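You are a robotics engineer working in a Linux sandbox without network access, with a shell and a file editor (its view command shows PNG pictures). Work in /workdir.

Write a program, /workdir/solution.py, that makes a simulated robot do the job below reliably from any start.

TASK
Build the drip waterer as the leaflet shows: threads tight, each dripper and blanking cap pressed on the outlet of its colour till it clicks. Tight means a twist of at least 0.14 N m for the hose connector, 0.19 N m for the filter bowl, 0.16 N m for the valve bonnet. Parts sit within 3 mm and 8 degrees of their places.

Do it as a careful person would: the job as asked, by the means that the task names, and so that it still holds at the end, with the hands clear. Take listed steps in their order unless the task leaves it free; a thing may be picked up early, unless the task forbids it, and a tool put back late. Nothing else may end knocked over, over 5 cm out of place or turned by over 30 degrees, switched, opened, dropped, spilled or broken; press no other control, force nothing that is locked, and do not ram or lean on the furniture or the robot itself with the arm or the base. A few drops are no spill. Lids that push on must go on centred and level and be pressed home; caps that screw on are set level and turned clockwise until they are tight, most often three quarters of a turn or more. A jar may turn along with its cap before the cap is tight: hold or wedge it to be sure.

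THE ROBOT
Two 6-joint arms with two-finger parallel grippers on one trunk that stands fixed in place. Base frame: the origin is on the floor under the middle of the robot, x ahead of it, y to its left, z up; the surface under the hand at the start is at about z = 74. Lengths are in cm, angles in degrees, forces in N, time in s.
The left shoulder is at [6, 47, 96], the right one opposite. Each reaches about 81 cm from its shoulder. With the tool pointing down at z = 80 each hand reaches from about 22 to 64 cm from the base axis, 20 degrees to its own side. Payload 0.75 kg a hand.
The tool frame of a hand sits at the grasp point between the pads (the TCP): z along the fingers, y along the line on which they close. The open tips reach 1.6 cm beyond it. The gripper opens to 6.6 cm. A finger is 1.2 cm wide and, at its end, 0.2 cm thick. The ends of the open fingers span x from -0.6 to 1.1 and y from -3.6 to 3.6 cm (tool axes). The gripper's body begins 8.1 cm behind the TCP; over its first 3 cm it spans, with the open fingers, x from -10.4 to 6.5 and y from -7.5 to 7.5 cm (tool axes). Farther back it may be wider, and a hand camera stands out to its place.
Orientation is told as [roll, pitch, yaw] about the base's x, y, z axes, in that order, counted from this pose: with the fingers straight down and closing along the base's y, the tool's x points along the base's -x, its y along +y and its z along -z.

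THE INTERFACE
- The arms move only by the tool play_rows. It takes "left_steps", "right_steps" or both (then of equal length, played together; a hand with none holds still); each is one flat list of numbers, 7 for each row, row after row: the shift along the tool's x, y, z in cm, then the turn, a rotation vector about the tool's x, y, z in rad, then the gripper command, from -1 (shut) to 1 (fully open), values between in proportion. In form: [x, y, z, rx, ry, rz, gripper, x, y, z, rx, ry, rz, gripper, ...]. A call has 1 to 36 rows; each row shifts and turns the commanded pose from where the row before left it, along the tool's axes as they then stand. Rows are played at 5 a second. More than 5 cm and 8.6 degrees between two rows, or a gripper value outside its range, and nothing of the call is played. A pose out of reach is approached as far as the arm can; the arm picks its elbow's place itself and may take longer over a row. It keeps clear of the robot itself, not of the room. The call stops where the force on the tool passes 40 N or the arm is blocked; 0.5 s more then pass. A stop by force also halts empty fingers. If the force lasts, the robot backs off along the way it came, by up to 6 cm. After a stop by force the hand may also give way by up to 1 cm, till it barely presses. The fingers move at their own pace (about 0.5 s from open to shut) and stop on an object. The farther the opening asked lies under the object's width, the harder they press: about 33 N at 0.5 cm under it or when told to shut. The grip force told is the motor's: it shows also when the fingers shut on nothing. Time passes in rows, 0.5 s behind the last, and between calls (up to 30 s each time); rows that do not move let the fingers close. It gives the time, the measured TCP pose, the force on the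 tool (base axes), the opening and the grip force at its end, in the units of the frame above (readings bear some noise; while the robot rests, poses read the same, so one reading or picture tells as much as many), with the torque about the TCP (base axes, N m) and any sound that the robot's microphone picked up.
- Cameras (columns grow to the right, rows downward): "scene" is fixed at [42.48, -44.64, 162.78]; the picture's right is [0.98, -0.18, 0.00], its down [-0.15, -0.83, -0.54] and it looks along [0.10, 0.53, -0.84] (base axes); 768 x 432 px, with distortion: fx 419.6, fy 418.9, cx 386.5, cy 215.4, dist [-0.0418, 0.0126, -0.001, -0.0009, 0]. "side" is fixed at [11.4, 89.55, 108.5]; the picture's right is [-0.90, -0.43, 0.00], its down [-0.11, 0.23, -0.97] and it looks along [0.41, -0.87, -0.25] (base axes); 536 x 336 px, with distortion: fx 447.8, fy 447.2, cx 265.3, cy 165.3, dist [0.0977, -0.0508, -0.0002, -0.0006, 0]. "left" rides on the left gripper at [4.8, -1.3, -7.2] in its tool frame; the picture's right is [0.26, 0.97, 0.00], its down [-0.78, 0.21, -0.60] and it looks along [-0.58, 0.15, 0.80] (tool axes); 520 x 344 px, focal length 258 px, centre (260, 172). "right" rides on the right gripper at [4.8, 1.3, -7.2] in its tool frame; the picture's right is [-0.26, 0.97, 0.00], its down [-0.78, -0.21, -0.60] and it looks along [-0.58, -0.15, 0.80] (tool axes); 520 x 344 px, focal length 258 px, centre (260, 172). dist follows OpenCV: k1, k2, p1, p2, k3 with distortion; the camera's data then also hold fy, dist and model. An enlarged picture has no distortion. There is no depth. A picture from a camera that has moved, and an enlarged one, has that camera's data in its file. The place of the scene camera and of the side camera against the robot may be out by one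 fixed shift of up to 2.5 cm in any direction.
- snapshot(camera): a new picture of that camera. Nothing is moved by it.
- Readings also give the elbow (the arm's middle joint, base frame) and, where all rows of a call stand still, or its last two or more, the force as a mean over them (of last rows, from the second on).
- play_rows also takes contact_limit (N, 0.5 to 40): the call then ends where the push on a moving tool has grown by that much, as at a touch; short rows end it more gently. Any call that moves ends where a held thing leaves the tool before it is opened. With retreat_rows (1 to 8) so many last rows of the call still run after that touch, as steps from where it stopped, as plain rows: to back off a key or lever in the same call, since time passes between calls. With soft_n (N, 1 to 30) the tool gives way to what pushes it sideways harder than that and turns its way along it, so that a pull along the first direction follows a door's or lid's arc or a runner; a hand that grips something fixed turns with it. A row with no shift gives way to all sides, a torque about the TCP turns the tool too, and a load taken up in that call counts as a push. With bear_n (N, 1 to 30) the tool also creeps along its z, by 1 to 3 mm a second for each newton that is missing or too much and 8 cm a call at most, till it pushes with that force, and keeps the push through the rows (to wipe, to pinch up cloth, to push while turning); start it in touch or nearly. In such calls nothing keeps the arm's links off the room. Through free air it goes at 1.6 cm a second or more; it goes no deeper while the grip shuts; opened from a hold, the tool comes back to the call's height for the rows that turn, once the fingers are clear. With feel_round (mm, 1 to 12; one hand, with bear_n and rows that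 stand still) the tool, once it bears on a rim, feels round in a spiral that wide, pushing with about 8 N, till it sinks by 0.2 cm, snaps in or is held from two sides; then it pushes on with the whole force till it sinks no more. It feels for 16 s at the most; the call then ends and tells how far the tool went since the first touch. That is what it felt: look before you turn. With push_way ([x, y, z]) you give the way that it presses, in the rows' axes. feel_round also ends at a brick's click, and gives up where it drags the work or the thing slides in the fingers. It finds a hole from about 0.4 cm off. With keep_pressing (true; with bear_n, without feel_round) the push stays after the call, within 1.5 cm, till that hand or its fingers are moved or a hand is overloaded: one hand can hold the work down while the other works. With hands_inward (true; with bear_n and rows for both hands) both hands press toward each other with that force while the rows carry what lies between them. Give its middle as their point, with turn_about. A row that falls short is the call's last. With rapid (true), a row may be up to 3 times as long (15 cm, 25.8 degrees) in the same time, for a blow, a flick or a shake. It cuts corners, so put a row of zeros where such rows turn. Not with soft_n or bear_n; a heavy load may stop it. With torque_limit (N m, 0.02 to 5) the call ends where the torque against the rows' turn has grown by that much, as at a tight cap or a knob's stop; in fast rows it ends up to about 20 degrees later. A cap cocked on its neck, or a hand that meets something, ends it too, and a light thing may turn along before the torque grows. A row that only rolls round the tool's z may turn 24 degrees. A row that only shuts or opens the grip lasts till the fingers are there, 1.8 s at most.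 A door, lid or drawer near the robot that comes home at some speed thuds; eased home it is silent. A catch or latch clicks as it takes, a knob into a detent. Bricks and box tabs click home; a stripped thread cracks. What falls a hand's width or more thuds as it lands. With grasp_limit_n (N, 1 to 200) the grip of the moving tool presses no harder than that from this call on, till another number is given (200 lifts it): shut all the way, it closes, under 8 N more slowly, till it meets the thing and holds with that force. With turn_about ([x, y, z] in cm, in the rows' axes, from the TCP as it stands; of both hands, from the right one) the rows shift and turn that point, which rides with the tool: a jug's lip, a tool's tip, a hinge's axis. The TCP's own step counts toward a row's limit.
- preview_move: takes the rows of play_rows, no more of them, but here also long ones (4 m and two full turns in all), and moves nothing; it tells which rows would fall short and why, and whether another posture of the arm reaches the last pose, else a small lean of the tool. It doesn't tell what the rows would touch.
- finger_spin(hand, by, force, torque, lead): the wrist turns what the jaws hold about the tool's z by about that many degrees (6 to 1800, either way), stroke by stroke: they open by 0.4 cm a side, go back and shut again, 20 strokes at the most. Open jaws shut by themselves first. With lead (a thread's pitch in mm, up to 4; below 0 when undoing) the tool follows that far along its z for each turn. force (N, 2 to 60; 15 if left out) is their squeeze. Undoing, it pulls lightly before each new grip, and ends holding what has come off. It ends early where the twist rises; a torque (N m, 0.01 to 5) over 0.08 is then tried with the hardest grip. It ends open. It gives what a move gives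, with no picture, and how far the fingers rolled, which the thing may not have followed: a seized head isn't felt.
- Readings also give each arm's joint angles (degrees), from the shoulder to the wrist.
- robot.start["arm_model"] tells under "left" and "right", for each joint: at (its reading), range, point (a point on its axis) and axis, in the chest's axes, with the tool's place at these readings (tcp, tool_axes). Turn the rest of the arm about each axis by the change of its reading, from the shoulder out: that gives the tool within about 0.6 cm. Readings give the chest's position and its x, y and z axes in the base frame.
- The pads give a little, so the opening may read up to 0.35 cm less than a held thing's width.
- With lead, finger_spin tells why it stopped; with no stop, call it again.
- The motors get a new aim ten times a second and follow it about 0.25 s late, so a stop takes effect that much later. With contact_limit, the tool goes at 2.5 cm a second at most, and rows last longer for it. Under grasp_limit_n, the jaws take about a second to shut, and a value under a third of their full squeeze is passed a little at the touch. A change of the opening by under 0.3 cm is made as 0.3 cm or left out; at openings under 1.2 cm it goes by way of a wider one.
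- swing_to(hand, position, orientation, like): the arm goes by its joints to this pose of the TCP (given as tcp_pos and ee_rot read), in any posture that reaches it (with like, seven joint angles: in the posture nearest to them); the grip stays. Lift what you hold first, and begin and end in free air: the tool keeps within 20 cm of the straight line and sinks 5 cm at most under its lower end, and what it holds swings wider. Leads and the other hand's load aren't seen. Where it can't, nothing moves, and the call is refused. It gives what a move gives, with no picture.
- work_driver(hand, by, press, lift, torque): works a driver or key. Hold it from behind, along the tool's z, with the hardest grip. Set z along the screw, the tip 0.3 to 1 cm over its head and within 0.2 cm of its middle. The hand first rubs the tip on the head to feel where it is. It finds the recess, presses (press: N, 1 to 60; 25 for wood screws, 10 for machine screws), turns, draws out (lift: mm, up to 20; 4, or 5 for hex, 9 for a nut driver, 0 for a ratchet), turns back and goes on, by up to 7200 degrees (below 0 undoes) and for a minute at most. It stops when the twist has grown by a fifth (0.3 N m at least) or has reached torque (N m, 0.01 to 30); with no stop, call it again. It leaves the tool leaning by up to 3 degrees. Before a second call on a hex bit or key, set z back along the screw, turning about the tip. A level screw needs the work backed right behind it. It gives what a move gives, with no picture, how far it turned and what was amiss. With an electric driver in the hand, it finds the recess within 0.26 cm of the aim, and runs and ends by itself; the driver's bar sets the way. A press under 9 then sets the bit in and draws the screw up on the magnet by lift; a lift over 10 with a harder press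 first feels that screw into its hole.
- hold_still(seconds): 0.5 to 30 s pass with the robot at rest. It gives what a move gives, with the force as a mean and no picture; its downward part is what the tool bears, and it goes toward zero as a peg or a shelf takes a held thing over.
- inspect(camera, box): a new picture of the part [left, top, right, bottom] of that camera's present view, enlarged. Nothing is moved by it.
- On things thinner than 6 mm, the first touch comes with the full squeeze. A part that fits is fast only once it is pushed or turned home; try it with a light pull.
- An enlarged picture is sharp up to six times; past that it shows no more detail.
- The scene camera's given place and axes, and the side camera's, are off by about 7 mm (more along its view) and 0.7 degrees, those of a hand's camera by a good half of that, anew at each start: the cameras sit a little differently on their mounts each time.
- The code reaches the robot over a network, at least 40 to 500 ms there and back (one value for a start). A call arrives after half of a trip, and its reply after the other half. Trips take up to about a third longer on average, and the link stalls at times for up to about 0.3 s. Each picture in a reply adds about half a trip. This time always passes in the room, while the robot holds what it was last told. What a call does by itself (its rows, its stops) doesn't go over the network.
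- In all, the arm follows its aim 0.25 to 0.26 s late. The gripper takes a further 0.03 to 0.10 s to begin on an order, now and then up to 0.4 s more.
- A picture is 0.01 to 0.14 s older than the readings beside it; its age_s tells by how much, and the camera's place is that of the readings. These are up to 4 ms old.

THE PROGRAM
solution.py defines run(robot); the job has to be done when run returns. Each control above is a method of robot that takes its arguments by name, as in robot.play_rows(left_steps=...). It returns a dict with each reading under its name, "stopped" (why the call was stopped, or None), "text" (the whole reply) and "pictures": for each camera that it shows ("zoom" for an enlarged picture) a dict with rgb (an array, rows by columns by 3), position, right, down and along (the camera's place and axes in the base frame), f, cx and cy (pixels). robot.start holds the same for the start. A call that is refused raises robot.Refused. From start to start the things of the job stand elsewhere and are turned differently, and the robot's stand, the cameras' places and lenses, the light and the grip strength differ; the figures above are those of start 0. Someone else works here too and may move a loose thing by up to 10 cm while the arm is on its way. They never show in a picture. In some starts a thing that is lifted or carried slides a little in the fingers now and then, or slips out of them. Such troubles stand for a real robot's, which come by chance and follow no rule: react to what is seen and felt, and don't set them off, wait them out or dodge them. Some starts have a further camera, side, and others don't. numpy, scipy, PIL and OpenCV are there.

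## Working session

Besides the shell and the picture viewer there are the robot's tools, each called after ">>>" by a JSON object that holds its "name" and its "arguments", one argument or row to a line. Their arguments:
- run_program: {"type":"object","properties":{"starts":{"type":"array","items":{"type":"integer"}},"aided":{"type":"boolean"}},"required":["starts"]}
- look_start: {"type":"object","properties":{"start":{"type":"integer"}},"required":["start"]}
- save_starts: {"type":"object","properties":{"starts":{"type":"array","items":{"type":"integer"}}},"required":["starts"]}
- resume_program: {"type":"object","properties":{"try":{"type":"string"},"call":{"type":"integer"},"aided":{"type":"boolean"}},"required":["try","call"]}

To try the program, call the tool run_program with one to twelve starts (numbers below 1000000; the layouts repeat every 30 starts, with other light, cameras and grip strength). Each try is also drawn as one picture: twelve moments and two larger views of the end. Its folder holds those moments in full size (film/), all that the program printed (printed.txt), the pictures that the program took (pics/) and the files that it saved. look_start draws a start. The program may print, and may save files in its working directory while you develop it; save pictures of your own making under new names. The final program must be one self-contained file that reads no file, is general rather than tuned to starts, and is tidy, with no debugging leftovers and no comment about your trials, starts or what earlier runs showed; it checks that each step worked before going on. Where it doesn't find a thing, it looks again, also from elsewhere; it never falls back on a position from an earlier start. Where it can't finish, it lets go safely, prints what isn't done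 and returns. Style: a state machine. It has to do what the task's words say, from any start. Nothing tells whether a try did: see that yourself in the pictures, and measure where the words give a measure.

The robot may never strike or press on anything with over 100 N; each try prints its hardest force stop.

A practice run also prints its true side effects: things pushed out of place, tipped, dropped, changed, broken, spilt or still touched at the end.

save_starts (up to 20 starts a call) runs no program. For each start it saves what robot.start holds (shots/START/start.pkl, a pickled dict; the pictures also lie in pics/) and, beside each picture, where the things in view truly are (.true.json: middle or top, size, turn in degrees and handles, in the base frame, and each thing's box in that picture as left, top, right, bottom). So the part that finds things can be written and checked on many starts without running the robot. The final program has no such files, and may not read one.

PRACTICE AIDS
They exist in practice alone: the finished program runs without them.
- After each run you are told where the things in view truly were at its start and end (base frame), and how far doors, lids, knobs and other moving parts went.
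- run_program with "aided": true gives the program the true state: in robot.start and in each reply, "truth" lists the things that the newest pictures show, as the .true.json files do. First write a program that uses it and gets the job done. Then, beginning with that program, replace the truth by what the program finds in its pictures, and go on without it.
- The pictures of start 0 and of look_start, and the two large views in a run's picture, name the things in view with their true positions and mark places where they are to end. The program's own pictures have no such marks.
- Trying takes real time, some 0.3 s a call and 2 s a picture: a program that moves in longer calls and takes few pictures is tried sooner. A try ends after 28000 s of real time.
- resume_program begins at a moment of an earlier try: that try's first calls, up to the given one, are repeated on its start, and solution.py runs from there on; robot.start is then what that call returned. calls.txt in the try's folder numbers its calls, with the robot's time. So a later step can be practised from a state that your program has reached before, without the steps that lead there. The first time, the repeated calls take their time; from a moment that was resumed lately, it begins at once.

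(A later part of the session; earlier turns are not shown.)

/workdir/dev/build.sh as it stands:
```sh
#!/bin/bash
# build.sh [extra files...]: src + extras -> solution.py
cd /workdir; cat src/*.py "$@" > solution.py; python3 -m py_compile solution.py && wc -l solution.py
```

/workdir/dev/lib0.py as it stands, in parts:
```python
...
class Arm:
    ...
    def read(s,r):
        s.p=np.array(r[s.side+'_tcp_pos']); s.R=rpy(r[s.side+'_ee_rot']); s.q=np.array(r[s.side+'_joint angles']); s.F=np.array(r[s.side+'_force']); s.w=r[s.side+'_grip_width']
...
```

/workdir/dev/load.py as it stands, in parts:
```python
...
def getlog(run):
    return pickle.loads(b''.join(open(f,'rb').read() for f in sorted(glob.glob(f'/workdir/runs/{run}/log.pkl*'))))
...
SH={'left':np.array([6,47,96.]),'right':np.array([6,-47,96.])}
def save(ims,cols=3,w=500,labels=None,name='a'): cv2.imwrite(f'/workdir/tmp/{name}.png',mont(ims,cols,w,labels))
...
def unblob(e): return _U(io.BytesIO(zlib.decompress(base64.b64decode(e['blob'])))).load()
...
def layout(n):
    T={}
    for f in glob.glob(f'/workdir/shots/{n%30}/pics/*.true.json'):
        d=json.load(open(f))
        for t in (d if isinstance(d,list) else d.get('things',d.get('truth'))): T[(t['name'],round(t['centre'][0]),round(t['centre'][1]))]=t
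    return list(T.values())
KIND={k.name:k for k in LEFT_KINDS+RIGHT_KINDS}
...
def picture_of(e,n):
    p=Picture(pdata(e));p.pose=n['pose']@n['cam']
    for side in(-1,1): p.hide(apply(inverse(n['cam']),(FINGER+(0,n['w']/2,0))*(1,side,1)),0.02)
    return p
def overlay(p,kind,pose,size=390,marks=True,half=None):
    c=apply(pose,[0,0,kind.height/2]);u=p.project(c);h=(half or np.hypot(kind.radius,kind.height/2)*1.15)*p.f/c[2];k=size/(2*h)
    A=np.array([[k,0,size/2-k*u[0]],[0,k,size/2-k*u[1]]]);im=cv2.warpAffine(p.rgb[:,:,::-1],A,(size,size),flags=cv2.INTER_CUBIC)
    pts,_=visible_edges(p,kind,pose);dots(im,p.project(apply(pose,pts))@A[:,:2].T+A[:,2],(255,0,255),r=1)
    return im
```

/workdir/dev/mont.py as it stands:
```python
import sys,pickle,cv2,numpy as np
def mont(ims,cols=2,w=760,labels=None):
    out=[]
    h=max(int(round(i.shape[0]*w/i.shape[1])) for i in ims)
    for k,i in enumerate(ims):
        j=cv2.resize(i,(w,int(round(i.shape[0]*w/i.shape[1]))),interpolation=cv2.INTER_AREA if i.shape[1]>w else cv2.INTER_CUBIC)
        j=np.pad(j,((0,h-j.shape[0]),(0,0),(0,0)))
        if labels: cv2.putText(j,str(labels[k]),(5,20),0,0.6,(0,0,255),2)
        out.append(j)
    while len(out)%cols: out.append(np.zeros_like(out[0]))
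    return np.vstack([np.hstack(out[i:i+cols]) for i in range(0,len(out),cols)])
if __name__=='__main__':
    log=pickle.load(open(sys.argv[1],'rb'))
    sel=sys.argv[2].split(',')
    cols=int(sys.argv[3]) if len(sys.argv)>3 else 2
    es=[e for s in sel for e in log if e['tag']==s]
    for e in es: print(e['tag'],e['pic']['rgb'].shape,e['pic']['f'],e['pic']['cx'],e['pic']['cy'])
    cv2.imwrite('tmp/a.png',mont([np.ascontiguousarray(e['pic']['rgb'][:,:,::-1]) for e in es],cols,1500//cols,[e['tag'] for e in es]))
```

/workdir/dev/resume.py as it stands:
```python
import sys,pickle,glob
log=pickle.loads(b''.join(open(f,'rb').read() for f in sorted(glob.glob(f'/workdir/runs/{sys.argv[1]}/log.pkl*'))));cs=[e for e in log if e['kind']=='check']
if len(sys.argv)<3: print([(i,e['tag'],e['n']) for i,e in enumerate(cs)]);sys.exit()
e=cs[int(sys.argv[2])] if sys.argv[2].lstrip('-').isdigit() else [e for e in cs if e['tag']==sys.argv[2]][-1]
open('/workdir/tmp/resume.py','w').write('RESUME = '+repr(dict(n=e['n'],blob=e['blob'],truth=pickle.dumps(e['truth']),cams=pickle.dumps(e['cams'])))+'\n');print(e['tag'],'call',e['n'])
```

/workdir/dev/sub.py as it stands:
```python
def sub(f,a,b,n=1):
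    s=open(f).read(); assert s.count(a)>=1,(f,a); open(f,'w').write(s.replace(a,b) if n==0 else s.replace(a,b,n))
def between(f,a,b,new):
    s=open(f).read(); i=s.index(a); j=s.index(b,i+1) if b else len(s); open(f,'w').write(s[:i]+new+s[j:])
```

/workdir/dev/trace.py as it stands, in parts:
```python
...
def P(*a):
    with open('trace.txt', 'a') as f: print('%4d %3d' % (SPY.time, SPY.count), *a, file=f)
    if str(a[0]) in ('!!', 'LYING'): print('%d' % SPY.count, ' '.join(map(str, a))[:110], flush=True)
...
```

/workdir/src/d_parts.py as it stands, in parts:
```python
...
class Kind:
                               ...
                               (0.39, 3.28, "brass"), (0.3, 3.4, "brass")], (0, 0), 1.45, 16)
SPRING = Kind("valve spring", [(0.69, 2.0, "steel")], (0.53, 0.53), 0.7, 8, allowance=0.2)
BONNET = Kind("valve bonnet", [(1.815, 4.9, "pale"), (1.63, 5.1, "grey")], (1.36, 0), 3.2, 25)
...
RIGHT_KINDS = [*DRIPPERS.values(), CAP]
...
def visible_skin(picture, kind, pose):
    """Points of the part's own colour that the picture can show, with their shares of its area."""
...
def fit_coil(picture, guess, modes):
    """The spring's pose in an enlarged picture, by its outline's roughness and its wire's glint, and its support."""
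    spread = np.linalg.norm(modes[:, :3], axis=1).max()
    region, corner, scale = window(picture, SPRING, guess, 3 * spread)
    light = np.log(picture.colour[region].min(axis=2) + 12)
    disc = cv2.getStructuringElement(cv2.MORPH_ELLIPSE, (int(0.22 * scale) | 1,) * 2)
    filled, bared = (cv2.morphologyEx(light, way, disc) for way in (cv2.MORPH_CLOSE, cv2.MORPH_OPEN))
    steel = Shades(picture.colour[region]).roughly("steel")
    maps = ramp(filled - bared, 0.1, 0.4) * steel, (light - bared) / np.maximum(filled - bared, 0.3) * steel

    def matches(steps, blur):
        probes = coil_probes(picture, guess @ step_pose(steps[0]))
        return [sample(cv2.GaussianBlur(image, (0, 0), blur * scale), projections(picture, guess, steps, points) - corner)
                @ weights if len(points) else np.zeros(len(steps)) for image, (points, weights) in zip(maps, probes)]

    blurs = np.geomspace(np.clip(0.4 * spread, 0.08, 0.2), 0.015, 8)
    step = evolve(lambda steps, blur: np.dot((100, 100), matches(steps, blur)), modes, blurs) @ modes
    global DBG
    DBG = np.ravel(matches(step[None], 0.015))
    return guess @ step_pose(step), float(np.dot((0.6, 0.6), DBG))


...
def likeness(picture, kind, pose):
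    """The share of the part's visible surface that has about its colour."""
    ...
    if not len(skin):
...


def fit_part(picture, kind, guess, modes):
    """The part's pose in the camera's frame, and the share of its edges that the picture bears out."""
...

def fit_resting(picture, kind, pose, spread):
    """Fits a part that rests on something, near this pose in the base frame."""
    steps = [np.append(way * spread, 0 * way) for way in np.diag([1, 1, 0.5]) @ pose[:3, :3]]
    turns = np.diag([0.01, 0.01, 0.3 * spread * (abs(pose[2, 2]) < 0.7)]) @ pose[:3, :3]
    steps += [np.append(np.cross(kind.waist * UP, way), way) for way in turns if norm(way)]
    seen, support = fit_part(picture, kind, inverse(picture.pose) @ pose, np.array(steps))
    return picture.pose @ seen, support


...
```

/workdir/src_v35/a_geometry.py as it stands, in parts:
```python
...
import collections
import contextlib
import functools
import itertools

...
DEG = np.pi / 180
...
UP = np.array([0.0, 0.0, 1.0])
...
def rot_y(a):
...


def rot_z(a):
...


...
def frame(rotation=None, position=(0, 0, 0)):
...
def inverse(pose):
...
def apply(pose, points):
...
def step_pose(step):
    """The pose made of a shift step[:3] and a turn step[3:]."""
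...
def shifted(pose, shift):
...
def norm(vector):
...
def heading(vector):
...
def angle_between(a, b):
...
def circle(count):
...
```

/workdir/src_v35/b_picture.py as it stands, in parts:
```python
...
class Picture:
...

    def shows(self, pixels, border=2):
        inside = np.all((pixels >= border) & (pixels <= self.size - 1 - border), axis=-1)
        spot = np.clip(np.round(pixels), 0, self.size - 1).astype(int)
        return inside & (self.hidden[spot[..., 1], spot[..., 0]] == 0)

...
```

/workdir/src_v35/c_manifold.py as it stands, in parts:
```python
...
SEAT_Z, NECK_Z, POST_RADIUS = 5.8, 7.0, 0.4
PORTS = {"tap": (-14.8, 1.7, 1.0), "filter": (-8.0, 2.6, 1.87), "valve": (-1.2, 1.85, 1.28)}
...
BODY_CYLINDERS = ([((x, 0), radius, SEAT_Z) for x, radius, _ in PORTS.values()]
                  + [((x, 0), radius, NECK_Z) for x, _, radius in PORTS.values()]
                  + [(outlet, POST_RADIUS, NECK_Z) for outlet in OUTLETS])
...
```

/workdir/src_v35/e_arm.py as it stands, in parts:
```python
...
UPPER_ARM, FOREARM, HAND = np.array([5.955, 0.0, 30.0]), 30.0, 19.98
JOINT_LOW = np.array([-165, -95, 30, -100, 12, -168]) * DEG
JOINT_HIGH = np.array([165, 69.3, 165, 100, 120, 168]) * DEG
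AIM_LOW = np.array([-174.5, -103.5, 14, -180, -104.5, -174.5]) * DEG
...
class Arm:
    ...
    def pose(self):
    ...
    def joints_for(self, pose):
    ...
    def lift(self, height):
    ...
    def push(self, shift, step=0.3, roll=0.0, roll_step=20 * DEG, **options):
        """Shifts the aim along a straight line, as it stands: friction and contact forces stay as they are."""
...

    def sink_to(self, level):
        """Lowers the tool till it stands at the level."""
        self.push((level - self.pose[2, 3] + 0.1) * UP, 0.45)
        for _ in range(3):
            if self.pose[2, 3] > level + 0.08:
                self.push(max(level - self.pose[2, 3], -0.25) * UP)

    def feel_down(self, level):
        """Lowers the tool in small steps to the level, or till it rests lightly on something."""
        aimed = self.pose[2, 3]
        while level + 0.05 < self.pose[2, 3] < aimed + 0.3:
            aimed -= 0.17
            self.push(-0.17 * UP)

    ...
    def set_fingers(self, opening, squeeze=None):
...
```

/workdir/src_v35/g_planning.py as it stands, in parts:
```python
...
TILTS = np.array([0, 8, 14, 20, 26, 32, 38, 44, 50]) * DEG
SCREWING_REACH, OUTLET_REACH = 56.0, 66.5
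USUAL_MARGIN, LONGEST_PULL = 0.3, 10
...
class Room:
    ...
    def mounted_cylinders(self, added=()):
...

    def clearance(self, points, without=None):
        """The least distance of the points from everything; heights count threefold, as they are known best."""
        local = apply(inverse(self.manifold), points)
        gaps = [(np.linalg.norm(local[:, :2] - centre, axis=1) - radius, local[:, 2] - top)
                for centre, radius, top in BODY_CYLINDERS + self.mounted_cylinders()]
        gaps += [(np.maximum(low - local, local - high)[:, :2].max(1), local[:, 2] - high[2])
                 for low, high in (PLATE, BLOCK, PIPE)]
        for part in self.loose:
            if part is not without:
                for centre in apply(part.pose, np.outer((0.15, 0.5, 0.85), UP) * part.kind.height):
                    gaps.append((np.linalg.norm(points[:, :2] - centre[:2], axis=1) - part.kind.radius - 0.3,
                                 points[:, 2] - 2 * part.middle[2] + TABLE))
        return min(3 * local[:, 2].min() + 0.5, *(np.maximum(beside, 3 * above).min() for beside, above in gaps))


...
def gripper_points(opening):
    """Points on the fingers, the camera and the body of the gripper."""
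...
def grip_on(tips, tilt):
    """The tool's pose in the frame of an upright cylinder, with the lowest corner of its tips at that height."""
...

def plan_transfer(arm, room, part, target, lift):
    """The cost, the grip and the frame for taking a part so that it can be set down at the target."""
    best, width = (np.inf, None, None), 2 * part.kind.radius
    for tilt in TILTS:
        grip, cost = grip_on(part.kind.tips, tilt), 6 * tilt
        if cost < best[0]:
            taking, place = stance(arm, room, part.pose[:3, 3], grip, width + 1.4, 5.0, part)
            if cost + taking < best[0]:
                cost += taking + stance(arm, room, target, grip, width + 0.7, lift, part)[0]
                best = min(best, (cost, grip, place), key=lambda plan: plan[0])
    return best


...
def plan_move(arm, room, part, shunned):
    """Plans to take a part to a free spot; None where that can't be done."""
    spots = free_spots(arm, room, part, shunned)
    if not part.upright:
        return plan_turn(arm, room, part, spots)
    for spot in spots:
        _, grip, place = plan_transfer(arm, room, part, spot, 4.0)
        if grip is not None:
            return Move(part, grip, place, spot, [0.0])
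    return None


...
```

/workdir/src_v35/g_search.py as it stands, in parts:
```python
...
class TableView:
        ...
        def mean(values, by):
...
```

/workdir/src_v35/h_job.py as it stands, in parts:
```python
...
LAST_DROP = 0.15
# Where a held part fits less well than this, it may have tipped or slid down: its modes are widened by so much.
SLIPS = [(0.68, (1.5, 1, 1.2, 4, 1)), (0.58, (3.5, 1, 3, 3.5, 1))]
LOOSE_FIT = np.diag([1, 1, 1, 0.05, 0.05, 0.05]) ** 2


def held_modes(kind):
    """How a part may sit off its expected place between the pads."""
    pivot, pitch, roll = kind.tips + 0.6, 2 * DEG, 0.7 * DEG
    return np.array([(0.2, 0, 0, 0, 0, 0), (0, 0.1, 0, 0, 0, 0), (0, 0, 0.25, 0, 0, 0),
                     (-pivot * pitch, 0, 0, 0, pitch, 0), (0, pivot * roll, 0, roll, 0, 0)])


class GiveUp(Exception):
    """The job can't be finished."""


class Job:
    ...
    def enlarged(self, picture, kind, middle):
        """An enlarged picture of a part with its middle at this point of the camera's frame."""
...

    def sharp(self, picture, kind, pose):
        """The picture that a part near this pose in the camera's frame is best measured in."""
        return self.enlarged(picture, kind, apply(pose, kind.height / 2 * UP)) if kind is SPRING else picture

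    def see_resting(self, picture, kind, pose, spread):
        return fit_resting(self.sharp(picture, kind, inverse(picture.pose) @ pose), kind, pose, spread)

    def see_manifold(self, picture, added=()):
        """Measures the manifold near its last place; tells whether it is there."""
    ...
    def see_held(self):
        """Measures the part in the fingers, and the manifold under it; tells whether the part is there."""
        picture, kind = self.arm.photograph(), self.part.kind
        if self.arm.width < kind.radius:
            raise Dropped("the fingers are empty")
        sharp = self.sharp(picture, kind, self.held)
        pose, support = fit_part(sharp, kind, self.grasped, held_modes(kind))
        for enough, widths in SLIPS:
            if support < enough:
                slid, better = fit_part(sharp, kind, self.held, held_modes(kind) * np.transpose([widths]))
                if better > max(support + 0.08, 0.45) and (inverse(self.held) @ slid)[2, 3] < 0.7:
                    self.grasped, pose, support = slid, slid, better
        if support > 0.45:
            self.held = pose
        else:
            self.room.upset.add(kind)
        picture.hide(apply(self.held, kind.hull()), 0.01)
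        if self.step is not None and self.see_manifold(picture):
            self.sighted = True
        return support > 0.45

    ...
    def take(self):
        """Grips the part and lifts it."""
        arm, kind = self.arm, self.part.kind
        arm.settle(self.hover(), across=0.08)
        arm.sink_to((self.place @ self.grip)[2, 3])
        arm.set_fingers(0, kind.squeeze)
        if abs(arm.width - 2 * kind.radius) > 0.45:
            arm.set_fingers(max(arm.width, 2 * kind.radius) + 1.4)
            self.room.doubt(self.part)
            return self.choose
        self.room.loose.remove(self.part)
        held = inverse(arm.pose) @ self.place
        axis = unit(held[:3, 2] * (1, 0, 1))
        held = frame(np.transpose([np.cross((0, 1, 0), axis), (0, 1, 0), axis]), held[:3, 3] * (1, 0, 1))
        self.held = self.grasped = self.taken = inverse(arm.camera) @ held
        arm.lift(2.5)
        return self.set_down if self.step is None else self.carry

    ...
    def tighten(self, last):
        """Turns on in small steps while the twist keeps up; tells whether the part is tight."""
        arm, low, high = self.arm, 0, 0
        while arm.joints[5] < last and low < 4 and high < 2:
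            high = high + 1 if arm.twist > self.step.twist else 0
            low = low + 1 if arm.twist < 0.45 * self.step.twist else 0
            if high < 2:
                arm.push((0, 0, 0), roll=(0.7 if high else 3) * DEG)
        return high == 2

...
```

```bash
cd /workdir; cat > tmp/q2.py <<'E'
exec(open('/workdir/dev/load.py').read())
print([(t['name'],t['centre']) for t in layout(187) if 'blue' in t['name']])
log=getlog('035_start187');e=[x for x in log if x['kind']=='check' and x['tag'].startswith('choose')][-1]
job,_=unblob(e);arm=job.arms[1];part=[p for p in job.room.loose if 'blue' in p.kind.name][0]
print(part.middle,arm.offsets/DEG,arm.base,norm((part.middle-arm.base)[:2]),job.room.margin,[(p.kind.name,p.middle) for p in job.room.loose])
for tips in(0.65,1.2,2.1):
  for tilt in (38,44,50,56,62):
    g=grip_on(tips,tilt*DEG);pose=frame(rot_z(heading(part.middle-arm.base)),part.pose[:3,3])@g
    print(tips,tilt,arm.joints_for(pose)/DEG,arm.joints_for(shifted(pose,5*UP))[1:3]/DEG,round(job.room.clearance(apply(pose,gripper_points(3.8)),part),2))
q=np.array([x['r']['right_joint angles'] for x in log if 'r' in x and 'right_joint angles' in x['r']]+[x['r']['left_joint angles'] for x in log if 'r' in x and 'left_joint angles' in x['r']]);print(q.max(0),q.min(0))
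s=pickle.load(open('shots/7/start.pkl','rb'));print(s['arm_model']['right']['range'])
far=[]
for n in range(30):
    for t in layout(n):
        if t['name'] in KIND: far.append((round(norm(np.array(t['centre'][:2])-SH['right' if KIND[t['name']] in RIGHT_KINDS else 'left'][:2]),1),n,t['name'],t['centre'][:2]))
print(sorted(far)[-10:])
E
python3 tmp/q2.py
```

```text
[('blue dripper', [71.7, -16.4, 75.5])]
[ 72.76 -15.57  75.55] [-0.82 -0.05 -0.3   3.63 -1.32 -0.27] [  6.21 -46.95  95.89] 73.57743834588217 -0.35 [('blanking cap', array([ 53.43, -22.87,  74.9 ])), ('blanking cap', array([ 50.27, -13.55,  74.9 ])), ('blue dripper', array([ 72.76, -15.57,  75.55]))]
0.65 38 [26.06 82.53 11.53 -3.63 49.61  0.27] [77.82 11.53] 2.36
0.65 44 [26.06 72.54 34.72 -3.63 30.42  0.27] [66.63 36.9 ] 2.35
0.65 50 [26.06 69.33 44.68 -3.63 17.67  0.27] [63.16 47.16] 2.34
0.65 56 [26.06 68.16 50.94 -3.63  6.58  0.27] [61.66 53.92] 1.95
0.65 62 [  26.06   68.26   54.96  176.37    6.18 -179.73] [61.41 58.55] -1.33
1.2 38 [26.06 82.01 11.53 -3.63 50.13  0.27] [77.3  11.53] 4.01
1.2 44 [26.06 71.79 35.16 -3.63 30.72  0.27] [66.09 36.91] 4.0
1.2 50 [26.06 68.58 45.1  -3.63 17.99  0.27] [62.57 47.26] 3.99
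1.2 56 [26.06 67.38 51.39 -3.63  6.9   0.27] [61.02 54.1 ] 3.6
1.2 62 [ 26.06  67.45  55.47 176.37   5.89 180.27] [60.72 58.8 ] 0.32
2.1 38 [26.06 81.16 11.53 -3.63 50.98  0.27] [76.45 11.53] 6.71
2.1 44 [26.06 70.62 35.76 -3.63 31.29  0.27] [65.26 36.82] 6.7
2.1 50 [26.06 67.4  45.7  -3.63 18.57  0.27] [61.63 47.36] 6.69
2.1 56 [26.06 66.15 52.07 -3.63  7.45  0.27] [59.99 54.33] 6.3
2.1 62 [ 26.06  66.16  56.25 176.37   5.38 180.27] [59.62 59.16] 3.02
[ 67.9  62.9   0.  124.1  19.8 105.2 160.3] [ -11.8  -28.9    0.    28.8  -22.5   19.1 -160.2]
[[-175.0, 175.0], [-104.0, 70.0], [0.0, 0.0], [2.0, 178.0], [-175.0, 175.0], [-105.0, 126.0], [-175.0, 175.0]]
[(67.9, 20, 'blanking cap', [71.2, -27.9]), (68.1, 23, 'blanking cap', [64.4, -12.0]), (68.3, 28, 'yellow dripper', [63.1, -9.6]), (68.4, 18, 'blue dripper', [63.5, -10.0]), (69.6, 17, 'blanking cap', [69.3, -18.1]), (69.9, 29, 'blanking cap', [70.0, -19.0]), (71.1, 21, 'valve bonnet', [76.9, 52.4]), (71.2, 24, 'blanking cap', [66.5, -9.5]), (72.3, 5, 'blue dripper', [64.7, -4.8]), (72.5, 7, 'blue dripper', [71.7, -16.4])]
```

```bash
cd /workdir; ls runs | cut -c1-3 | uniq -c | tr '\n' ' '; du -sh runs; cat dev/sub.py; sed -n 1,60p src/c_manifold.py; grep -h "" runs/03[235]_start*/trace.txt | grep "screw >" | sed 's/.*[|]//' | awk '{print}' | cut -c1-90 | awk '{n=NF; printf "%s ; ", $0} NR%3==0{print ""}' | head -40
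```

```text
      1 003       1 004       4 005       4 006       1 007       1 008       1 009       2 010       2 011       1 012       1 013       1 014       1 015       1 016       2 017       1 018       1 019       2 020       4 021       4 022       4 023       8 024      10 025       4 026       1 027       2 028       1 029       1 030       1 031      10 032      12 033       1 034      12 035 4.2G	runs
def sub(f,a,b,n=1):
    s=open(f).read(); assert s.count(a)>=1,(f,a); open(f,'w').write(s.replace(a,b) if n==0 else s.replace(a,b,n))
def between(f,a,b,new):
    s=open(f).read(); i=s.index(a); j=s.index(b,i+1) if b else len(s); open(f,'w').write(s[:i]+new+s[j:])
# ---------------------------------------------------------------- the manifold
# Its frame: origin under the middle of the plate, x from the tap to the outlets, z up.

PLATE = np.array([[-17.5, -6.25, 0.25], [17.5, 6.25, 1.78]])
BLOCK = np.array([[2.4, -5.6, 0.0], [16.8, 5.6, 5.8]])
PIPE = np.array([[-15.0, -1.3, 0.0], [3.0, 1.3, 5.1]])
SEAT_Z, NECK_Z, POST_RADIUS = 5.8, 7.0, 0.4
PORTS = {"tap": (-14.8, 1.7, 1.0), "filter": (-8.0, 2.6, 1.87), "valve": (-1.2, 1.85, 1.28)}
OUTLETS = [(x, y) for y in (2.6, -2.6) for x in (5.0, 9.6, 14.2)]
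RING_RADIUS, RING_WIDTH = 1.495, 0.43

# Printed words (middle x, middle y, z, letter height), and the straight strokes of their letters.
WORDS = [("TAP", -14.8, -4.686, 1.83, 0.849), ("FILTER", -8.0, -4.686, 1.83, 0.849),
         ("VALVE", -1.2, -4.686, 1.83, 0.849), ("FERN", 5.0, 0.353, 5.83, 0.587),
         ("SHUT", 9.6, 0.353, 5.83, 0.587), ("BASIL", 14.2, 0.353, 5.83, 0.584),
         ("SHUT", 5.0, -4.847, 5.83, 0.587), ("POTHOS", 9.6, -4.847, 5.83, 0.55),
         ("CACTUS", 14.2, -4.847, 5.83, 0.55)]
STEM = (0.2, 0.1, 0.2, 0.9)
LETTERS = {
    "A": (1.050, [(0.19, 0.15, 0.40, 0.75), (0.86, 0.15, 0.65, 0.75)]),
    "B": (1.050, [STEM, (0.35, 0.08, 0.65, 0.08), (0.35, 0.92, 0.6, 0.92)]),
    "C": (1.050, [(0.165, 0.35, 0.165, 0.65)]),
    "E": (0.969, [STEM, (0.4, 0.08, 0.85, 0.08), (0.4, 0.92, 0.82, 0.92)]),
    "F": (0.888, [STEM, (0.4, 0.92, 0.77, 0.92)]),
    "H": (1.050, [STEM, (0.85, 0.1, 0.85, 0.9), (0.38, 0.51, 0.67, 0.51)]),
    "I": (0.404, [STEM]),
    "L": (0.888, [STEM, (0.4, 0.08, 0.77, 0.08)]),
    "N": (1.050, [(0.19, 0.1, 0.19, 0.55), (0.86, 0.45, 0.86, 0.9)]),
    "O": (1.131, [(0.165, 0.35, 0.165, 0.65), (0.965, 0.35, 0.965, 0.65)]),
    "P": (0.969, [STEM, (0.35, 0.92, 0.6, 0.92)]),
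    "R": (1.050, [STEM, (0.35, 0.92, 0.65, 0.92)]),
    "S": (0.969, []),
    "T": (0.888, [(0.444, 0.1, 0.444, 0.75), (0.08, 0.92, 0.8, 0.92)]),
    "U": (1.050, [(0.19, 0.35, 0.19, 0.9), (0.85, 0.35, 0.85, 0.9)]),
    "V": (0.969, [(0.16, 0.85, 0.35, 0.33), (0.81, 0.85, 0.62, 0.33)]),
}
KERNED = ("TA", "LT", "VA", "LV")


def printed_lines():
    """Points, tangents and widths of the bright lines printed on the manifold."""
    points, tangents, widths = [], [], []
    for word, x, y, z, height in WORDS:
        pen, strokes = 0.0, []
        for i, letter in enumerate(word):
            advance, shape = LETTERS[letter]
            strokes += [np.add(stroke, (pen, 0, pen, 0)) for stroke in shape]
            pen += advance - (0.108 if word[i:i + 2] in KERNED else 0)
        for stroke in strokes:
            a, b = (np.append((end - (pen / 2, 0.5)) * height + (x, y), z) for end in (stroke[:2], stroke[2:]))
            count = int(np.ceil(norm(b - a) / 0.22))
            for t in (np.arange(count) + 0.5) / count:
                points.append(a + t * (b - a))
                tangents.append(unit(b - a))
                widths.append(0.2 * height)
    for x, y in OUTLETS:
        for way in circle(28):
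            points.append(way * RING_RADIUS + (x, y, 5.83))
            tangents.append(np.cross(UP, way))
            widths.append(RING_WIDTH)
-0.32! 0.32 0.37 0.41 ; -0.28! 0.27 0.34 0.31 0.37 0.33 ; -0.24! 0.26 0.24 0.50 0.45 ; 
-0.30! 0.31 0.37 0.36 0.40 0.41 ; -0.27! 0.31 0.33 0.29 0.38 0.33 ; -0.29! 0.29 0.28 0.39 0.46 ; 
-0.27! 0.25 0.24 0.34 0.37 0.30 0.39 0.37 ; -0.32! 0.29 0.35 0.31 0.34 0.30 0.36 0.47 ; -0.34! 0.28 0.25 0.50 0.49 ; 
-0.33! 0.37 0.26 0.30 0.35 0.37 0.43 ; -0.23! 0.27 0.32 0.35 0.35 ; -0.20! 0.24 0.27 0.24 0.32 0.45 ; 
-0.34! 0.28 0.41 0.37 ; -0.23! 0.30 0.33 0.37 ; -0.24! 0.30 0.34 0.30 0.32 0.31 ; 
-0.27! 0.23 0.30 0.33 0.34 0.37 0.37 ; -0.17! 0.26 0.25 0.23 0.32 0.32 0.37 0.40 ; -0.26! 0.41 0.44 ; 
-0.29! 0.26 0.35 0.37 0.45 ; -0.24! 0.30 0.33 0.35 ; -0.27! 0.25 0.25 0.30 0.41 0.51 ; 
-0.32! 0.31 0.35 0.37 0.29 0.38 0.41 ; -0.29! 0.24 0.32 0.39 0.37 ; 0.26 0.31 0.33 ; 
-0.37! 0.32 0.30 0.42 0.45 ; -0.28! 0.18 0.29 0.34 0.30 0.35 0.34 ; -0.29! 0.31 0.41 ; 
-0.28! 0.33 0.38 0.38 ; -0.31! 0.31 0.35 0.33 0.43 0.40 ; -0.27! 0.32 0.37 0.36 0.37 0.42 ; 
-0.31! 0.29 0.33 0.34 ; -0.21! 0.29 0.38 0.40 ; -0.34! 0.27 0.35 0.42 0.40 ; 
-0.34! 0.35 0.36 ; -0.26! 0.25 0.45 0.57 ; -0.24! 0.28 0.36 0.38 0.39 ; 
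-0.35! 0.22 0.32 0.35 0.35 ; -0.32! 0.29 0.32 0.39 ; -0.28! 0.32 0.37 0.41 ; 
-0.33! 0.31 0.33 0.36 ; -0.25! 0.21 0.24 0.29 0.27 0.41 0.42 ; -0.26! 0.22 0.33 0.36 0.42 0.38 ; 
-0.20! 0.24 0.29 0.30 0.35 0.37 ; -0.22! 0.22 0.32 0.31 ; -0.23! 0.26 0.26 0.39 0.34 0.35 0.40 0.42 ; 
-0.21! 0.24 0.29 0.33 0.33 ; -0.23! 0.27 0.25 0.39 0.50 ; -0.32! 0.30 0.34 0.40 0.36 0.40 0.41 ; 
-0.30! 0.28 0.30 0.33 0.32 0.32 0.56 0.58 ; -0.23! 0.21 0.35 0.30 0.39 0.33 ; -0.29! 0.32 0.39 0.40 ; 
-0.29! 0.31 0.30 0.36 0.34 ; -0.28! 0.26 0.25 0.30 0.42 0.49 ; -0.36! 0.36 0.35 0.39 0.41 ; 
-0.26! 0.30 0.35 0.33 ; -0.22! 0.39 0.40 ; -0.27! 0.26 0.36 0.40 0.38 ; 
-0.18! 0.21 0.18 0.25 0.31 0.31 0.42 0.57 ; -0.28! 0.25 0.46 0.49 ; -0.27! 0.26 0.29 0.38 0.39 ; 
-0.24! 0.25 0.33 0.31 0.32 0.33 0.35 ; -0.27! 0.27 0.43 0.46 ; -0.26! 0.30 0.32 0.37 0.36 0.35 0.38 0.38 ; 
-0.26! 0.35 0.37 0.36 0.17 0.25 0.36 0.44 0.44 ; -0.25! 0.29 0.28 0.33 0.32 0.36 0.33 ; -0.26! 0.27 0.33 0.27 0.42 0.44 ; 
-0.34! 0.30 0.33 0.34 ; -0.23! 0.26 0.27 0.28 0.48 0.56 ; -0.27! 0.33 0.39 0.36 0.42 0.36 0.38 0.36 0.37 0.35 0.24 0.59 0.62 ; 
-0.32! 0.24 0.34 0.37 0.29 0.38 0.42 ; -0.27! 0.29 0.31 0.36 0.37 ; -0.20! 0.23 0.29 0.25 0.47 0.48 ; 
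-0.26! 0.28 0.39 0.40 ; -0.24! 0.31 0.36 0.35 ; -0.29! 0.29 0.42 0.42 ; 
-0.25! 0.25 0.29 0.33 0.33 0.40 0.40 ; -0.28! 0.35 0.31 0.35 0.35 ; -0.25! 0.18 0.20 0.23 0.24 0.36 0.39 ; 
-0.31! 0.29 0.38 0.34 0.36 0.39 0.36 0.82 0.83 ; -0.26! 0.28 0.38 0.32 0.38 0.34 ; -0.27! 0.30 0.25 0.38 0.36 ; 
-0.27! 0.25 0.32 0.35 0.30 0.34 0.39 0.36 0.44 0.40 ; -0.34! 0.32 0.36 0.37 ; -0.22! 0.24 0.29 0.25 0.27 0.40 0.51 ; 
-0.38! 0.20 0.43 0.41 ; -0.32! 0.29 0.32 0.32 0.51 0.48 ; -0.27! 0.25 0.25 0.35 0.44 ; 
-0.29! 0.32 0.34 0.14 0.24 0.42 0.40 ; -0.34! 0.30 0.34 0.35 ; 0.26 0.29 0.49 0.45 ; 
-0.35! 0.29 0.30 0.36 0.40 0.38 ; 
```

```bash
cd /workdir; cat > tmp/mk2.py <<'E'
exec(open('/workdir/dev/load.py').read())
import os
D=[]
for run in sorted(os.listdir('runs')):
    if run[:3] not in sys.argv[1:]: continue
    log=getlog(run);P={};F={};seen=collections.Counter();job=None
    for x in log:
        if x['kind']=='note' and x['tag']=='fit': F.setdefault(x['n'],[]).append(x)
        if x['kind']=='note' and x['tag']=='pose': P[x['n']]=x
    for e in log:
        if e['kind']=='check': blob=e
        if e.get('pics') and e['n'] in F and e['n'] in P and e['tag'].split()[0] in('align','insert'):
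            f=F[e['n']][0];W=f['cam']@f['T'];k=KIND[f['kind_']];ts=[t for t in e['r']['truth'] if t['name']==k.name]
            if not ts or (k is SPRING and e['kind']!='inspect'): continue
            t=min(ts,key=lambda t:norm(np.array(t['centre'])-W[:3,3]))
            seen[e['tag']]+=1
            if seen[e['tag']]>(1 if t['tilt']<6 else 4) and k is not SPRING: continue
            job,_=unblob(blob)
            D.append(dict(run=run,e={k:e[k] for k in('n','tag','pics')},n=P[e['n']],fits=F[e['n']],t=t,taken=job.taken,seat=job.step.seat,truth={x['name']:x for x in e['r']['truth']}))
pickle.dump(D,open('data/held.pkl','wb'));print(len(D),sum(d['t']['tilt']>5 for d in D))
print([(d['run'],d['e']['n'],d['t']['name'][-6:],d['t']['tilt']) for d in D if d['t']['tilt']>5]);print(D[0]['t'])
E
python3 tmp/mk2.py 032 033 035
```

```text
734 30
[('032_start122', 248, 'screen', 9), ('032_start140', 494, 'nector', 14), ('033_start151', 280, 'piston', 8), ('033_start159', 183, 'screen', 8), ('033_start163', 785, 'ripper', 13), ('033_start163', 829, 'ripper', 19), ('035_start125', 429, 'piston', 31), ('035_start125', 558, 'spring', 11), ('035_start163', 561, 'spring', 19), ('035_start175', 318, 'piston', 8), ('035_start177', 720, 'spring', 32), ('035_start177', 726, 'spring', 33), ('035_start177', 808, 'spring', 33), ('035_start179', 367, 'spring', 41), ('035_start179', 715, 'spring', 18), ('035_start198', 546, 'spring', 24), ('035_start198', 696, 'nector', 14), ('035_start204', 398, 'spring', 8), ('035_start204', 403, 'spring', 9), ('035_start204', 409, 'spring', 8), ('035_start204', 416, 'spring', 8), ('035_start204', 422, 'spring', 7), ('035_start204', 429, 'spring', 8), ('035_start204', 438, 'spring', 48), ('035_start204', 810, 'spring', 36), ('035_start204', 816, 'spring', 36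), ('035_start204', 928, 'spring', 41), ('035_start204', 934, 'spring', 41), ('035_start204', 940, 'spring', 31), ('035_start204', 1046, 'spring', 42)]
{'name': 'filter screen', 'centre': [42.0, 17.2, 85.1], 'size': [2.8, 2.8, 5.2], 'yaw': -110.0, 'tilt': 1, 'foot_top_z': [82.5, 87.7]}
```

```bash
cd /workdir; cat > tmp/e.py <<'E'
exec(open('dev/sub.py').read())
sub('src/a_geometry.py','import contextlib\n','import contextlib\nimport copy\n')
sub('src/b_picture.py','''    def shows(self, pixels, border=2):''','''    def behind(self, hulls):
        """A copy in which these hulls stand in the way too."""
        other = copy.copy(self)
        other.solids = self.solids + [ConvexHull(points).equations for points in hulls]
        return other

    def shows(self, pixels, border=2):''')
sub('src/d_parts.py','''    global DBG
    DBG = np.ravel(matches(step[None], 0.015))
    return guess @ step_pose(step), float(np.dot((0.6, 0.6), DBG))
''','''    return guess @ step_pose(step), 0.72 * float(np.sum(matches(step[None], 0.015)))
''')
sub('src/d_parts.py','''def fit_resting(picture''','''def fit_held(picture, kind, settled, taken):
    """Fits a part in the fingers near the pose it had settled in, or else tipped about the pads from how it was taken.

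    Gives the pose that it has settled in now, its pose and its support."""
    pivot, roll = frame(None, (kind.tips + 0.6) * UP), 0.7 * DEG

    def fit(guess, pitch):
        modes = np.array([(0.2, 0, 0, 0, 0, 0), (0, 0.1, 0, 0, 0, 0), (0, 0, 0.25, 0, 0, 0),
                          (-pivot[2, 3] * pitch, 0, 0, 0, pitch, 0), (0, pivot[2, 3] * roll, 0, roll, 0, 0)])
        return fit_part(picture, kind, guess, modes)

    pose, support = fit(settled, 2 * DEG)
    if support < 0.8:
        fits = [fit(taken @ pivot @ frame(rot_y(angle * DEG)) @ inverse(pivot), 3.5 * DEG) for angle in range(-33, 34, 11)]
        tipped, better = max(fits, key=lambda found: found[1])
        if better > max(support + 0.07, 0.5):
            return tipped, tipped, better
    return settled, pose, support


def fit_resting(picture''')
sub('src/c_manifold.py','RING_RADIUS, RING_WIDTH =','''NECKS = [np.vstack([radius * circle(16) + (x, 0, z) for z in (0, NECK_Z)]) for x, _, radius in PORTS.values()]
RING_RADIUS, RING_WIDTH =''')
f='src/h_job.py'
between(f,'# Where a held part fits less well','LOOSE_FIT =','')
between(f,'def held_modes(kind):','class GiveUp','')
sub(f,'''        return self.enlarged(picture, kind, apply(pose, kind.height / 2 * UP)) if kind is SPRING else picture
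''','''        if kind is SPRING:
            picture = self.enlarged(picture, kind, apply(pose, kind.height / 2 * UP))
        return picture.behind(apply(inverse(picture.pose) @ self.room.manifold, NECKS))
''')
between(f,'        sharp = self.sharp(picture, kind, self.held)','        if support > 0.45:','''        self.grasped, pose, support = fit_held(self.sharp(picture, kind, self.held), kind, self.grasped, self.taken)
''')
sub(f,'high = high + 1 if arm.twist > self.step.twist else 0','high = high + (arm.twist > self.step.twist) if arm.twist > 0.8 * self.step.twist else 0')
E
python3 tmp/e.py; cat > tmp/hy.py <<'E'
exec(open('/workdir/dev/load.py').read())
D=pickle.load(open('data/held.pkl','rb'))
def one(d,hide=True):
    k=KIND[d['fits'][0]['kind_']];p=picture_of(d['e'],d['n'])
    if hide: p=p.behind(apply(inverse(p.pose)@d['n']['M'],NECKS))
    g,T,s=fit_held(p,k,d['taken'],d['taken']);W=p.pose@T
    return p,k,T,s,angle_between(W[:3,2],UP)/DEG,g is not d['taken']
if __name__=='__main__':
  R=collections.defaultdict(list);t0=time.time()
  for i,d in enumerate(D):
    if i%2!=int(sys.argv[1]): continue
    p,k,T,s,tilt,sw=one(d);R[k.name.split()[-1],d['e']['tag'].split()[0]].append((s,tilt-d['t']['tilt'],sw))
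    if abs(tilt-d['t']['tilt'])>4.5 or d['t']['tilt']>6 or s<0.55: print(i,d['run'][2:],d['e']['n'],d['e']['tag'][:20],'s%.2f est %d true %d'%(s,tilt,d['t']['tilt']),'SW'*sw)
  for k in sorted(R):
    a=np.array(R[k]);print('%-10s %-7s'%k,len(a),'s mean %.2f min %.2f dtilt %.1f sd %.1f switched %d'%(a[:,0].mean(),a[:,0].min(),a[:,1].mean(),a[:,1].std(),a[:,2].sum()))
  print(time.time()-t0)
E
python3 tmp/hy.py 0 > tmp/o0 & python3 tmp/hy.py 1 > tmp/o1; wait; cat tmp/o0 tmp/o1
```

```text
2 2_start122 248 insert filter screen s0.76 est 9 true 9 SW
82 2_start139 303 insert valve piston s0.00 est 0 true 0 
272 3_start159 183 insert filter screen s0.77 est 8 true 8 SW
322 3_start163 785 align blue dripper s0.88 est 10 true 13 SW
442 5_start163 561 insert valve spring s0.58 est 4 true 19 
494 5_start177 726 align valve spring s1.01 est 33 true 33 SW
500 5_start177 808 insert valve spring s0.92 est 35 true 33 SW
548 5_start179 715 insert valve spring s0.65 est 18 true 18 SW
680 5_start198 696 insert hose connecto s0.89 est 13 true 14 SW
706 5_start204 398 insert valve spring s0.80 est 5 true 8 
708 5_start204 409 align valve spring s0.78 est 2 true 8 
710 5_start204 422 align valve spring s0.72 est 3 true 7 
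712 5_start204 438 insert valve spring s0.83 est 43 true 48 SW
718 5_start204 810 insert valve spring s0.86 est 8 true 36 
726 5_start204 934 align valve spring s0.97 est 38 true 41 SW
bonnet     align   13 s mean 0.85 min 0.82 dtilt 0.2 sd 0.5 switched 0
bonnet     insert  16 s mean 0.86 min 0.71 dtilt 0.3 sd 0.1 switched 0
bowl       align   15 s mean 0.83 min 0.75 dtilt 0.2 sd 0.5 switched 0
bowl       insert  19 s mean 0.83 min 0.75 dtilt 0.5 sd 0.1 switched 0
cap        align   13 s mean 0.84 min 0.76 dtilt 0.3 sd 0.6 switched 0
cap        insert  14 s mean 0.89 min 0.84 dtilt -0.5 sd 0.3 switched 0
connector  align   13 s mean 0.81 min 0.78 dtilt 0.1 sd 0.6 switched 0
connector  insert  17 s mean 0.82 min 0.77 dtilt 0.5 sd 0.5 switched 1
dripper    align   53 s mean 0.85 min 0.76 dtilt 0.7 sd 0.8 switched 1
dripper    insert  62 s mean 0.85 min 0.71 dtilt -1.1 sd 0.4 switched 0
piston     align   15 s mean 0.86 min 0.80 dtilt 0.3 sd 0.5 switched 0
piston     insert  19 s mean 0.81 min 0.00 dtilt 0.2 sd 0.5 switched 0
screen     align   17 s mean 0.73 min 0.69 dtilt 0.3 sd 0.4 switched 0
screen     insert  19 s mean 0.73 min 0.63 dtilt 0.1 sd 0.5 switched 2
spring     align   51 s mean 0.81 min 0.66 dtilt 0.3 sd 1.9 switched 2
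spring     insert  11 s mean 0.80 min 0.58 dtilt -4.6 sd 8.5 switched 3
82.92600536346436
107 2_start140 494 insert hose connecto s0.84 est 12 true 14 SW
215 3_start151 280 insert valve piston s0.83 est 8 true 8 SW
323 3_start163 829 align blue dripper s0.81 est 17 true 19 SW
419 5_start125 429 insert valve piston s0.74 est 30 true 31 SW
427 5_start125 558 insert valve spring s0.71 est 4 true 11 
463 5_start175 318 insert valve piston s0.82 est 8 true 8 SW
493 5_start177 720 insert valve spring s0.98 est 32 true 32 SW
543 5_start179 367 insert valve spring s0.80 est 40 true 41 SW
593 5_start187 334 insert valve piston s0.00 est 1 true 1 
675 5_start198 546 insert valve spring s0.72 est 23 true 24 SW
707 5_start204 403 align valve spring s0.85 est 8 true 9 
709 5_start204 416 align valve spring s0.74 est 2 true 8 
711 5_start204 429 align valve spring s0.72 est 2 true 8 
719 5_start204 816 align valve spring s1.04 est 35 true 36 SW
725 5_start204 928 insert valve spring s0.95 est 39 true 41 SW
727 5_start204 940 align valve spring s0.98 est 29 true 31 SW
733 5_start204 1046 insert valve spring s0.96 est 45 true 42 SW
bonnet     align   16 s mean 0.87 min 0.84 dtilt 0.2 sd 0.5 switched 0
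bonnet     insert  13 s mean 0.85 min 0.79 dtilt 0.3 sd 0.1 switched 0
bowl       align   19 s mean 0.84 min 0.79 dtilt 0.2 sd 0.5 switched 0
bowl       insert  15 s mean 0.83 min 0.76 dtilt 0.5 sd 0.1 switched 0
cap        align   14 s mean 0.85 min 0.82 dtilt 0.6 sd 0.4 switched 0
cap        insert  13 s mean 0.87 min 0.79 dtilt -0.5 sd 0.3 switched 0
connector  align   16 s mean 0.81 min 0.79 dtilt 0.4 sd 0.5 switched 0
connector  insert  14 s mean 0.81 min 0.78 dtilt 0.4 sd 0.6 switched 1
dripper    align   63 s mean 0.85 min 0.73 dtilt 0.8 sd 0.7 switched 1
dripper    insert  52 s mean 0.84 min 0.75 dtilt -0.9 sd 0.4 switched 0
piston     align   19 s mean 0.87 min 0.84 dtilt 0.2 sd 0.5 switched 0
piston     insert  17 s mean 0.78 min 0.00 dtilt 0.1 sd 0.4 switched 3
screen     align   17 s mean 0.72 min 0.64 dtilt 0.4 sd 0.5 switched 0
screen     insert  17 s mean 0.73 min 0.65 dtilt 0.1 sd 0.4 switched 0
spring     align   46 s mean 0.80 min 0.67 dtilt -0.1 sd 2.0 switched 2
spring     insert  16 s mean 0.85 min 0.71 dtilt -0.0 sd 2.2 switched 5
82.57169103622437
```

```bash
cd /workdir; rm -f tmp/a.png; cat > tmp/q3.py <<'E'
import sys;sys.argv=sys.argv[:1]+sys.argv[1:]
src=open('/workdir/tmp/hy.py').read().split("if __name__")[0];exec(src)
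ims=[];L=[]
for i in map(int,sys.argv[1:]):
    p,k,T,s,tilt,sw=one(D[i]);ims.append(overlay(p,k,T,half=2.6));L.append('%d s%.2f est %d true %d lik %.2f'%(i,s,tilt,D[i]['t']['tilt'],likeness(p,k,T)));print(len(visible_skin(p,k,T)[0]))
save(ims,3,390,L)
E
python3 tmp/q3.py 82 593 442 427 718 708
```

```text
44
48
28
25
28
27
```

View /workdir/tmp/a.png

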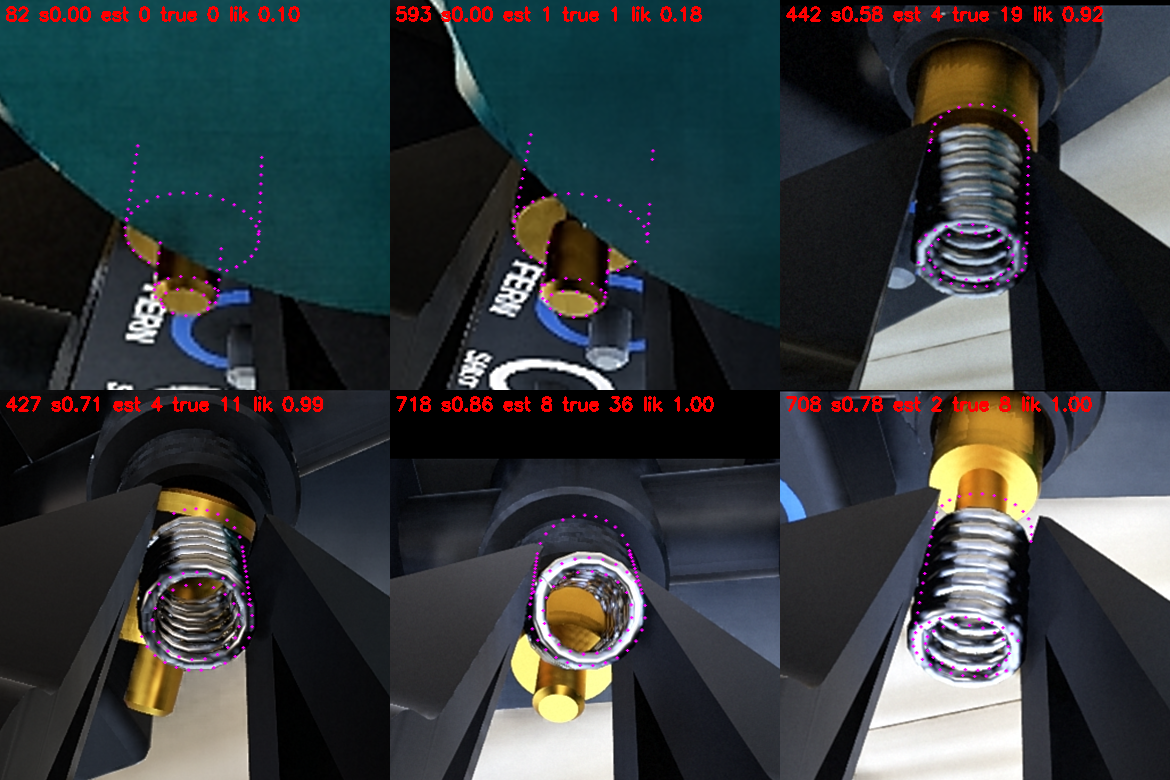

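```bash
cd /workdir; grep -n "BODY_CYLINDERS" -A3 src/c_manifold.py | head -12; cat > tmp/e.py <<'E'
exec(open('dev/sub.py').read())
sub('src/c_manifold.py','''NECKS = [np.vstack([radius * circle(16) + (x, 0, z) for z in (0, NECK_Z)]) for x, _, radius in PORTS.values()]
''','')
sub('src/g_planning.py','''    def clearance(self, points, without=None):''','''    def hulls_near(self, point):
        """Corners of the cylinders that stand on the manifold near the point."""
        local = apply(inverse(self.manifold), point)
        return [apply(self.manifold, np.vstack([radius * circle(16) + (*centre, z) for z in (0, top)]))
                for centre, radius, top in BODY_CYLINDERS + self.mounted_cylinders() if norm(centre - local[:2]) < 8]

    def clearance(self, points, without=None):''')
f='src/h_job.py'
between(f,'    def sharp(self','    def see_resting','''    def sharp(self, picture, kind, pose):
        """The picture that a part near this pose in the camera's frame is best measured in, with what may hide it."""
        hulls = self.room.hulls_near(apply(picture.pose, pose[:3, 3]))
        if kind is SPRING:
            picture = self.enlarged(picture, kind, apply(pose, kind.height / 2 * UP))
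        return picture.behind([apply(inverse(picture.pose), hull) for hull in hulls])

''')
sub('src/d_parts.py','(0.53, 0.53), 0.7, 8, allowance','(0.53, 0.53), 0.6, 200, allowance')
# far parts
g='src/g_planning.py'
between(g,'def plan_transfer(','        if cost < best[0]:','''def plan_transfer(arm, room, part, target, lift, grips=GRIPS):
    """The cost, the grip and the frame for taking a part so that it can be set down at the target."""
    best, width = (np.inf, None, None), 2 * part.kind.radius
    for higher, tilt in grips:
        grip, cost = grip_on(part.kind.tips + higher, tilt), 6 * tilt + 4 * higher
''')
sub(g,'plan_transfer(arm, room, part, spot, 4.0)','plan_transfer(arm, room, part, spot, 4.0, GRIPS + FAR_GRIPS)')
sub(g,'SCREWING_REACH, OUTLET_REACH','''# Grips on an upright part: by how much the tips are higher than usual, and the tool's tilt.
GRIPS, FAR_GRIPS = [(0.0, tilt) for tilt in TILTS], [(0.55, 50 * DEG), (0.6, 54 * DEG)]
SCREWING_REACH, OUTLET_REACH''')
sub('src/e_arm.py','30, -100, 12, -168','30, -100, 8, -168')
sub('src/e_arm.py','[165, 69.3, 165','[165, 69.6, 165')
sub(f,'''        arm.sink_to((self.place @ self.grip)[2, 3])
        arm.set_fingers(0, kind.squeeze)
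''','''        if not arm.sink_to((self.place @ self.grip)[2, 3]):
            arm.lift(0.2)
        arm.set_fingers(0, kind.squeeze)
''')
between('src/e_arm.py','    def sink_to(','    def feel_down','''    def sink_to(self, level):
        """Lowers the tool to the level; tells whether it got there."""
        self.push((level - self.pose[2, 3] + 0.1) * UP, 0.45)
        for _ in range(3):
            if self.pose[2, 3] > level + 0.08:
                self.push(max(level - self.pose[2, 3], -0.25) * UP)
        return self.pose[2, 3] < level + 0.12

''')
E
python3 tmp/e.py; for r in 204 177 179 125; do python3 dev/resume.py 035_start$r | tr ')' '\n' | grep -n "choose valve piston\|align valve spring" | head -2 | tr '\n' ' '; echo; done
```

```text
80:BODY_CYLINDERS = ([((x, 0), radius, SEAT_Z) for x, radius, _ in PORTS.values()]
81-                  + [((x, 0), radius, NECK_Z) for x, _, radius in PORTS.values()]
82-                  + [(outlet, POST_RADIUS, NECK_Z) for outlet in OUTLETS])
83-
--
88:    for centre, radius, top in BODY_CYLINDERS + list(mounted):
89-        blocked |= hits_cylinder(points, eye, centre, radius + 0.15, top)
90-    return ~blocked
91-
17:, (16, 'choose valve piston', 309 18:, (17, 'align valve spring', 330 
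34:, (33, 'choose valve piston', 653 35:, (34, 'align valve spring', 675 
17:, (16, 'choose valve piston', 270 18:, (17, 'align valve spring', 292 
23:, (22, 'choose valve piston', 435 26:, (25, 'align valve spring', 498 
```

```bash
cd /workdir; echo "STOP = lambda job, name: name == 'choose' and job.steps[0].stage > 4" > dev/stop_spring.py; python3 dev/resume.py 035_start204 16; dev/build.sh dev/harness.py tmp/resume.py dev/trace.py dev/stop_spring.py
```

```text
choose valve piston call 309
2436 solution.py
```

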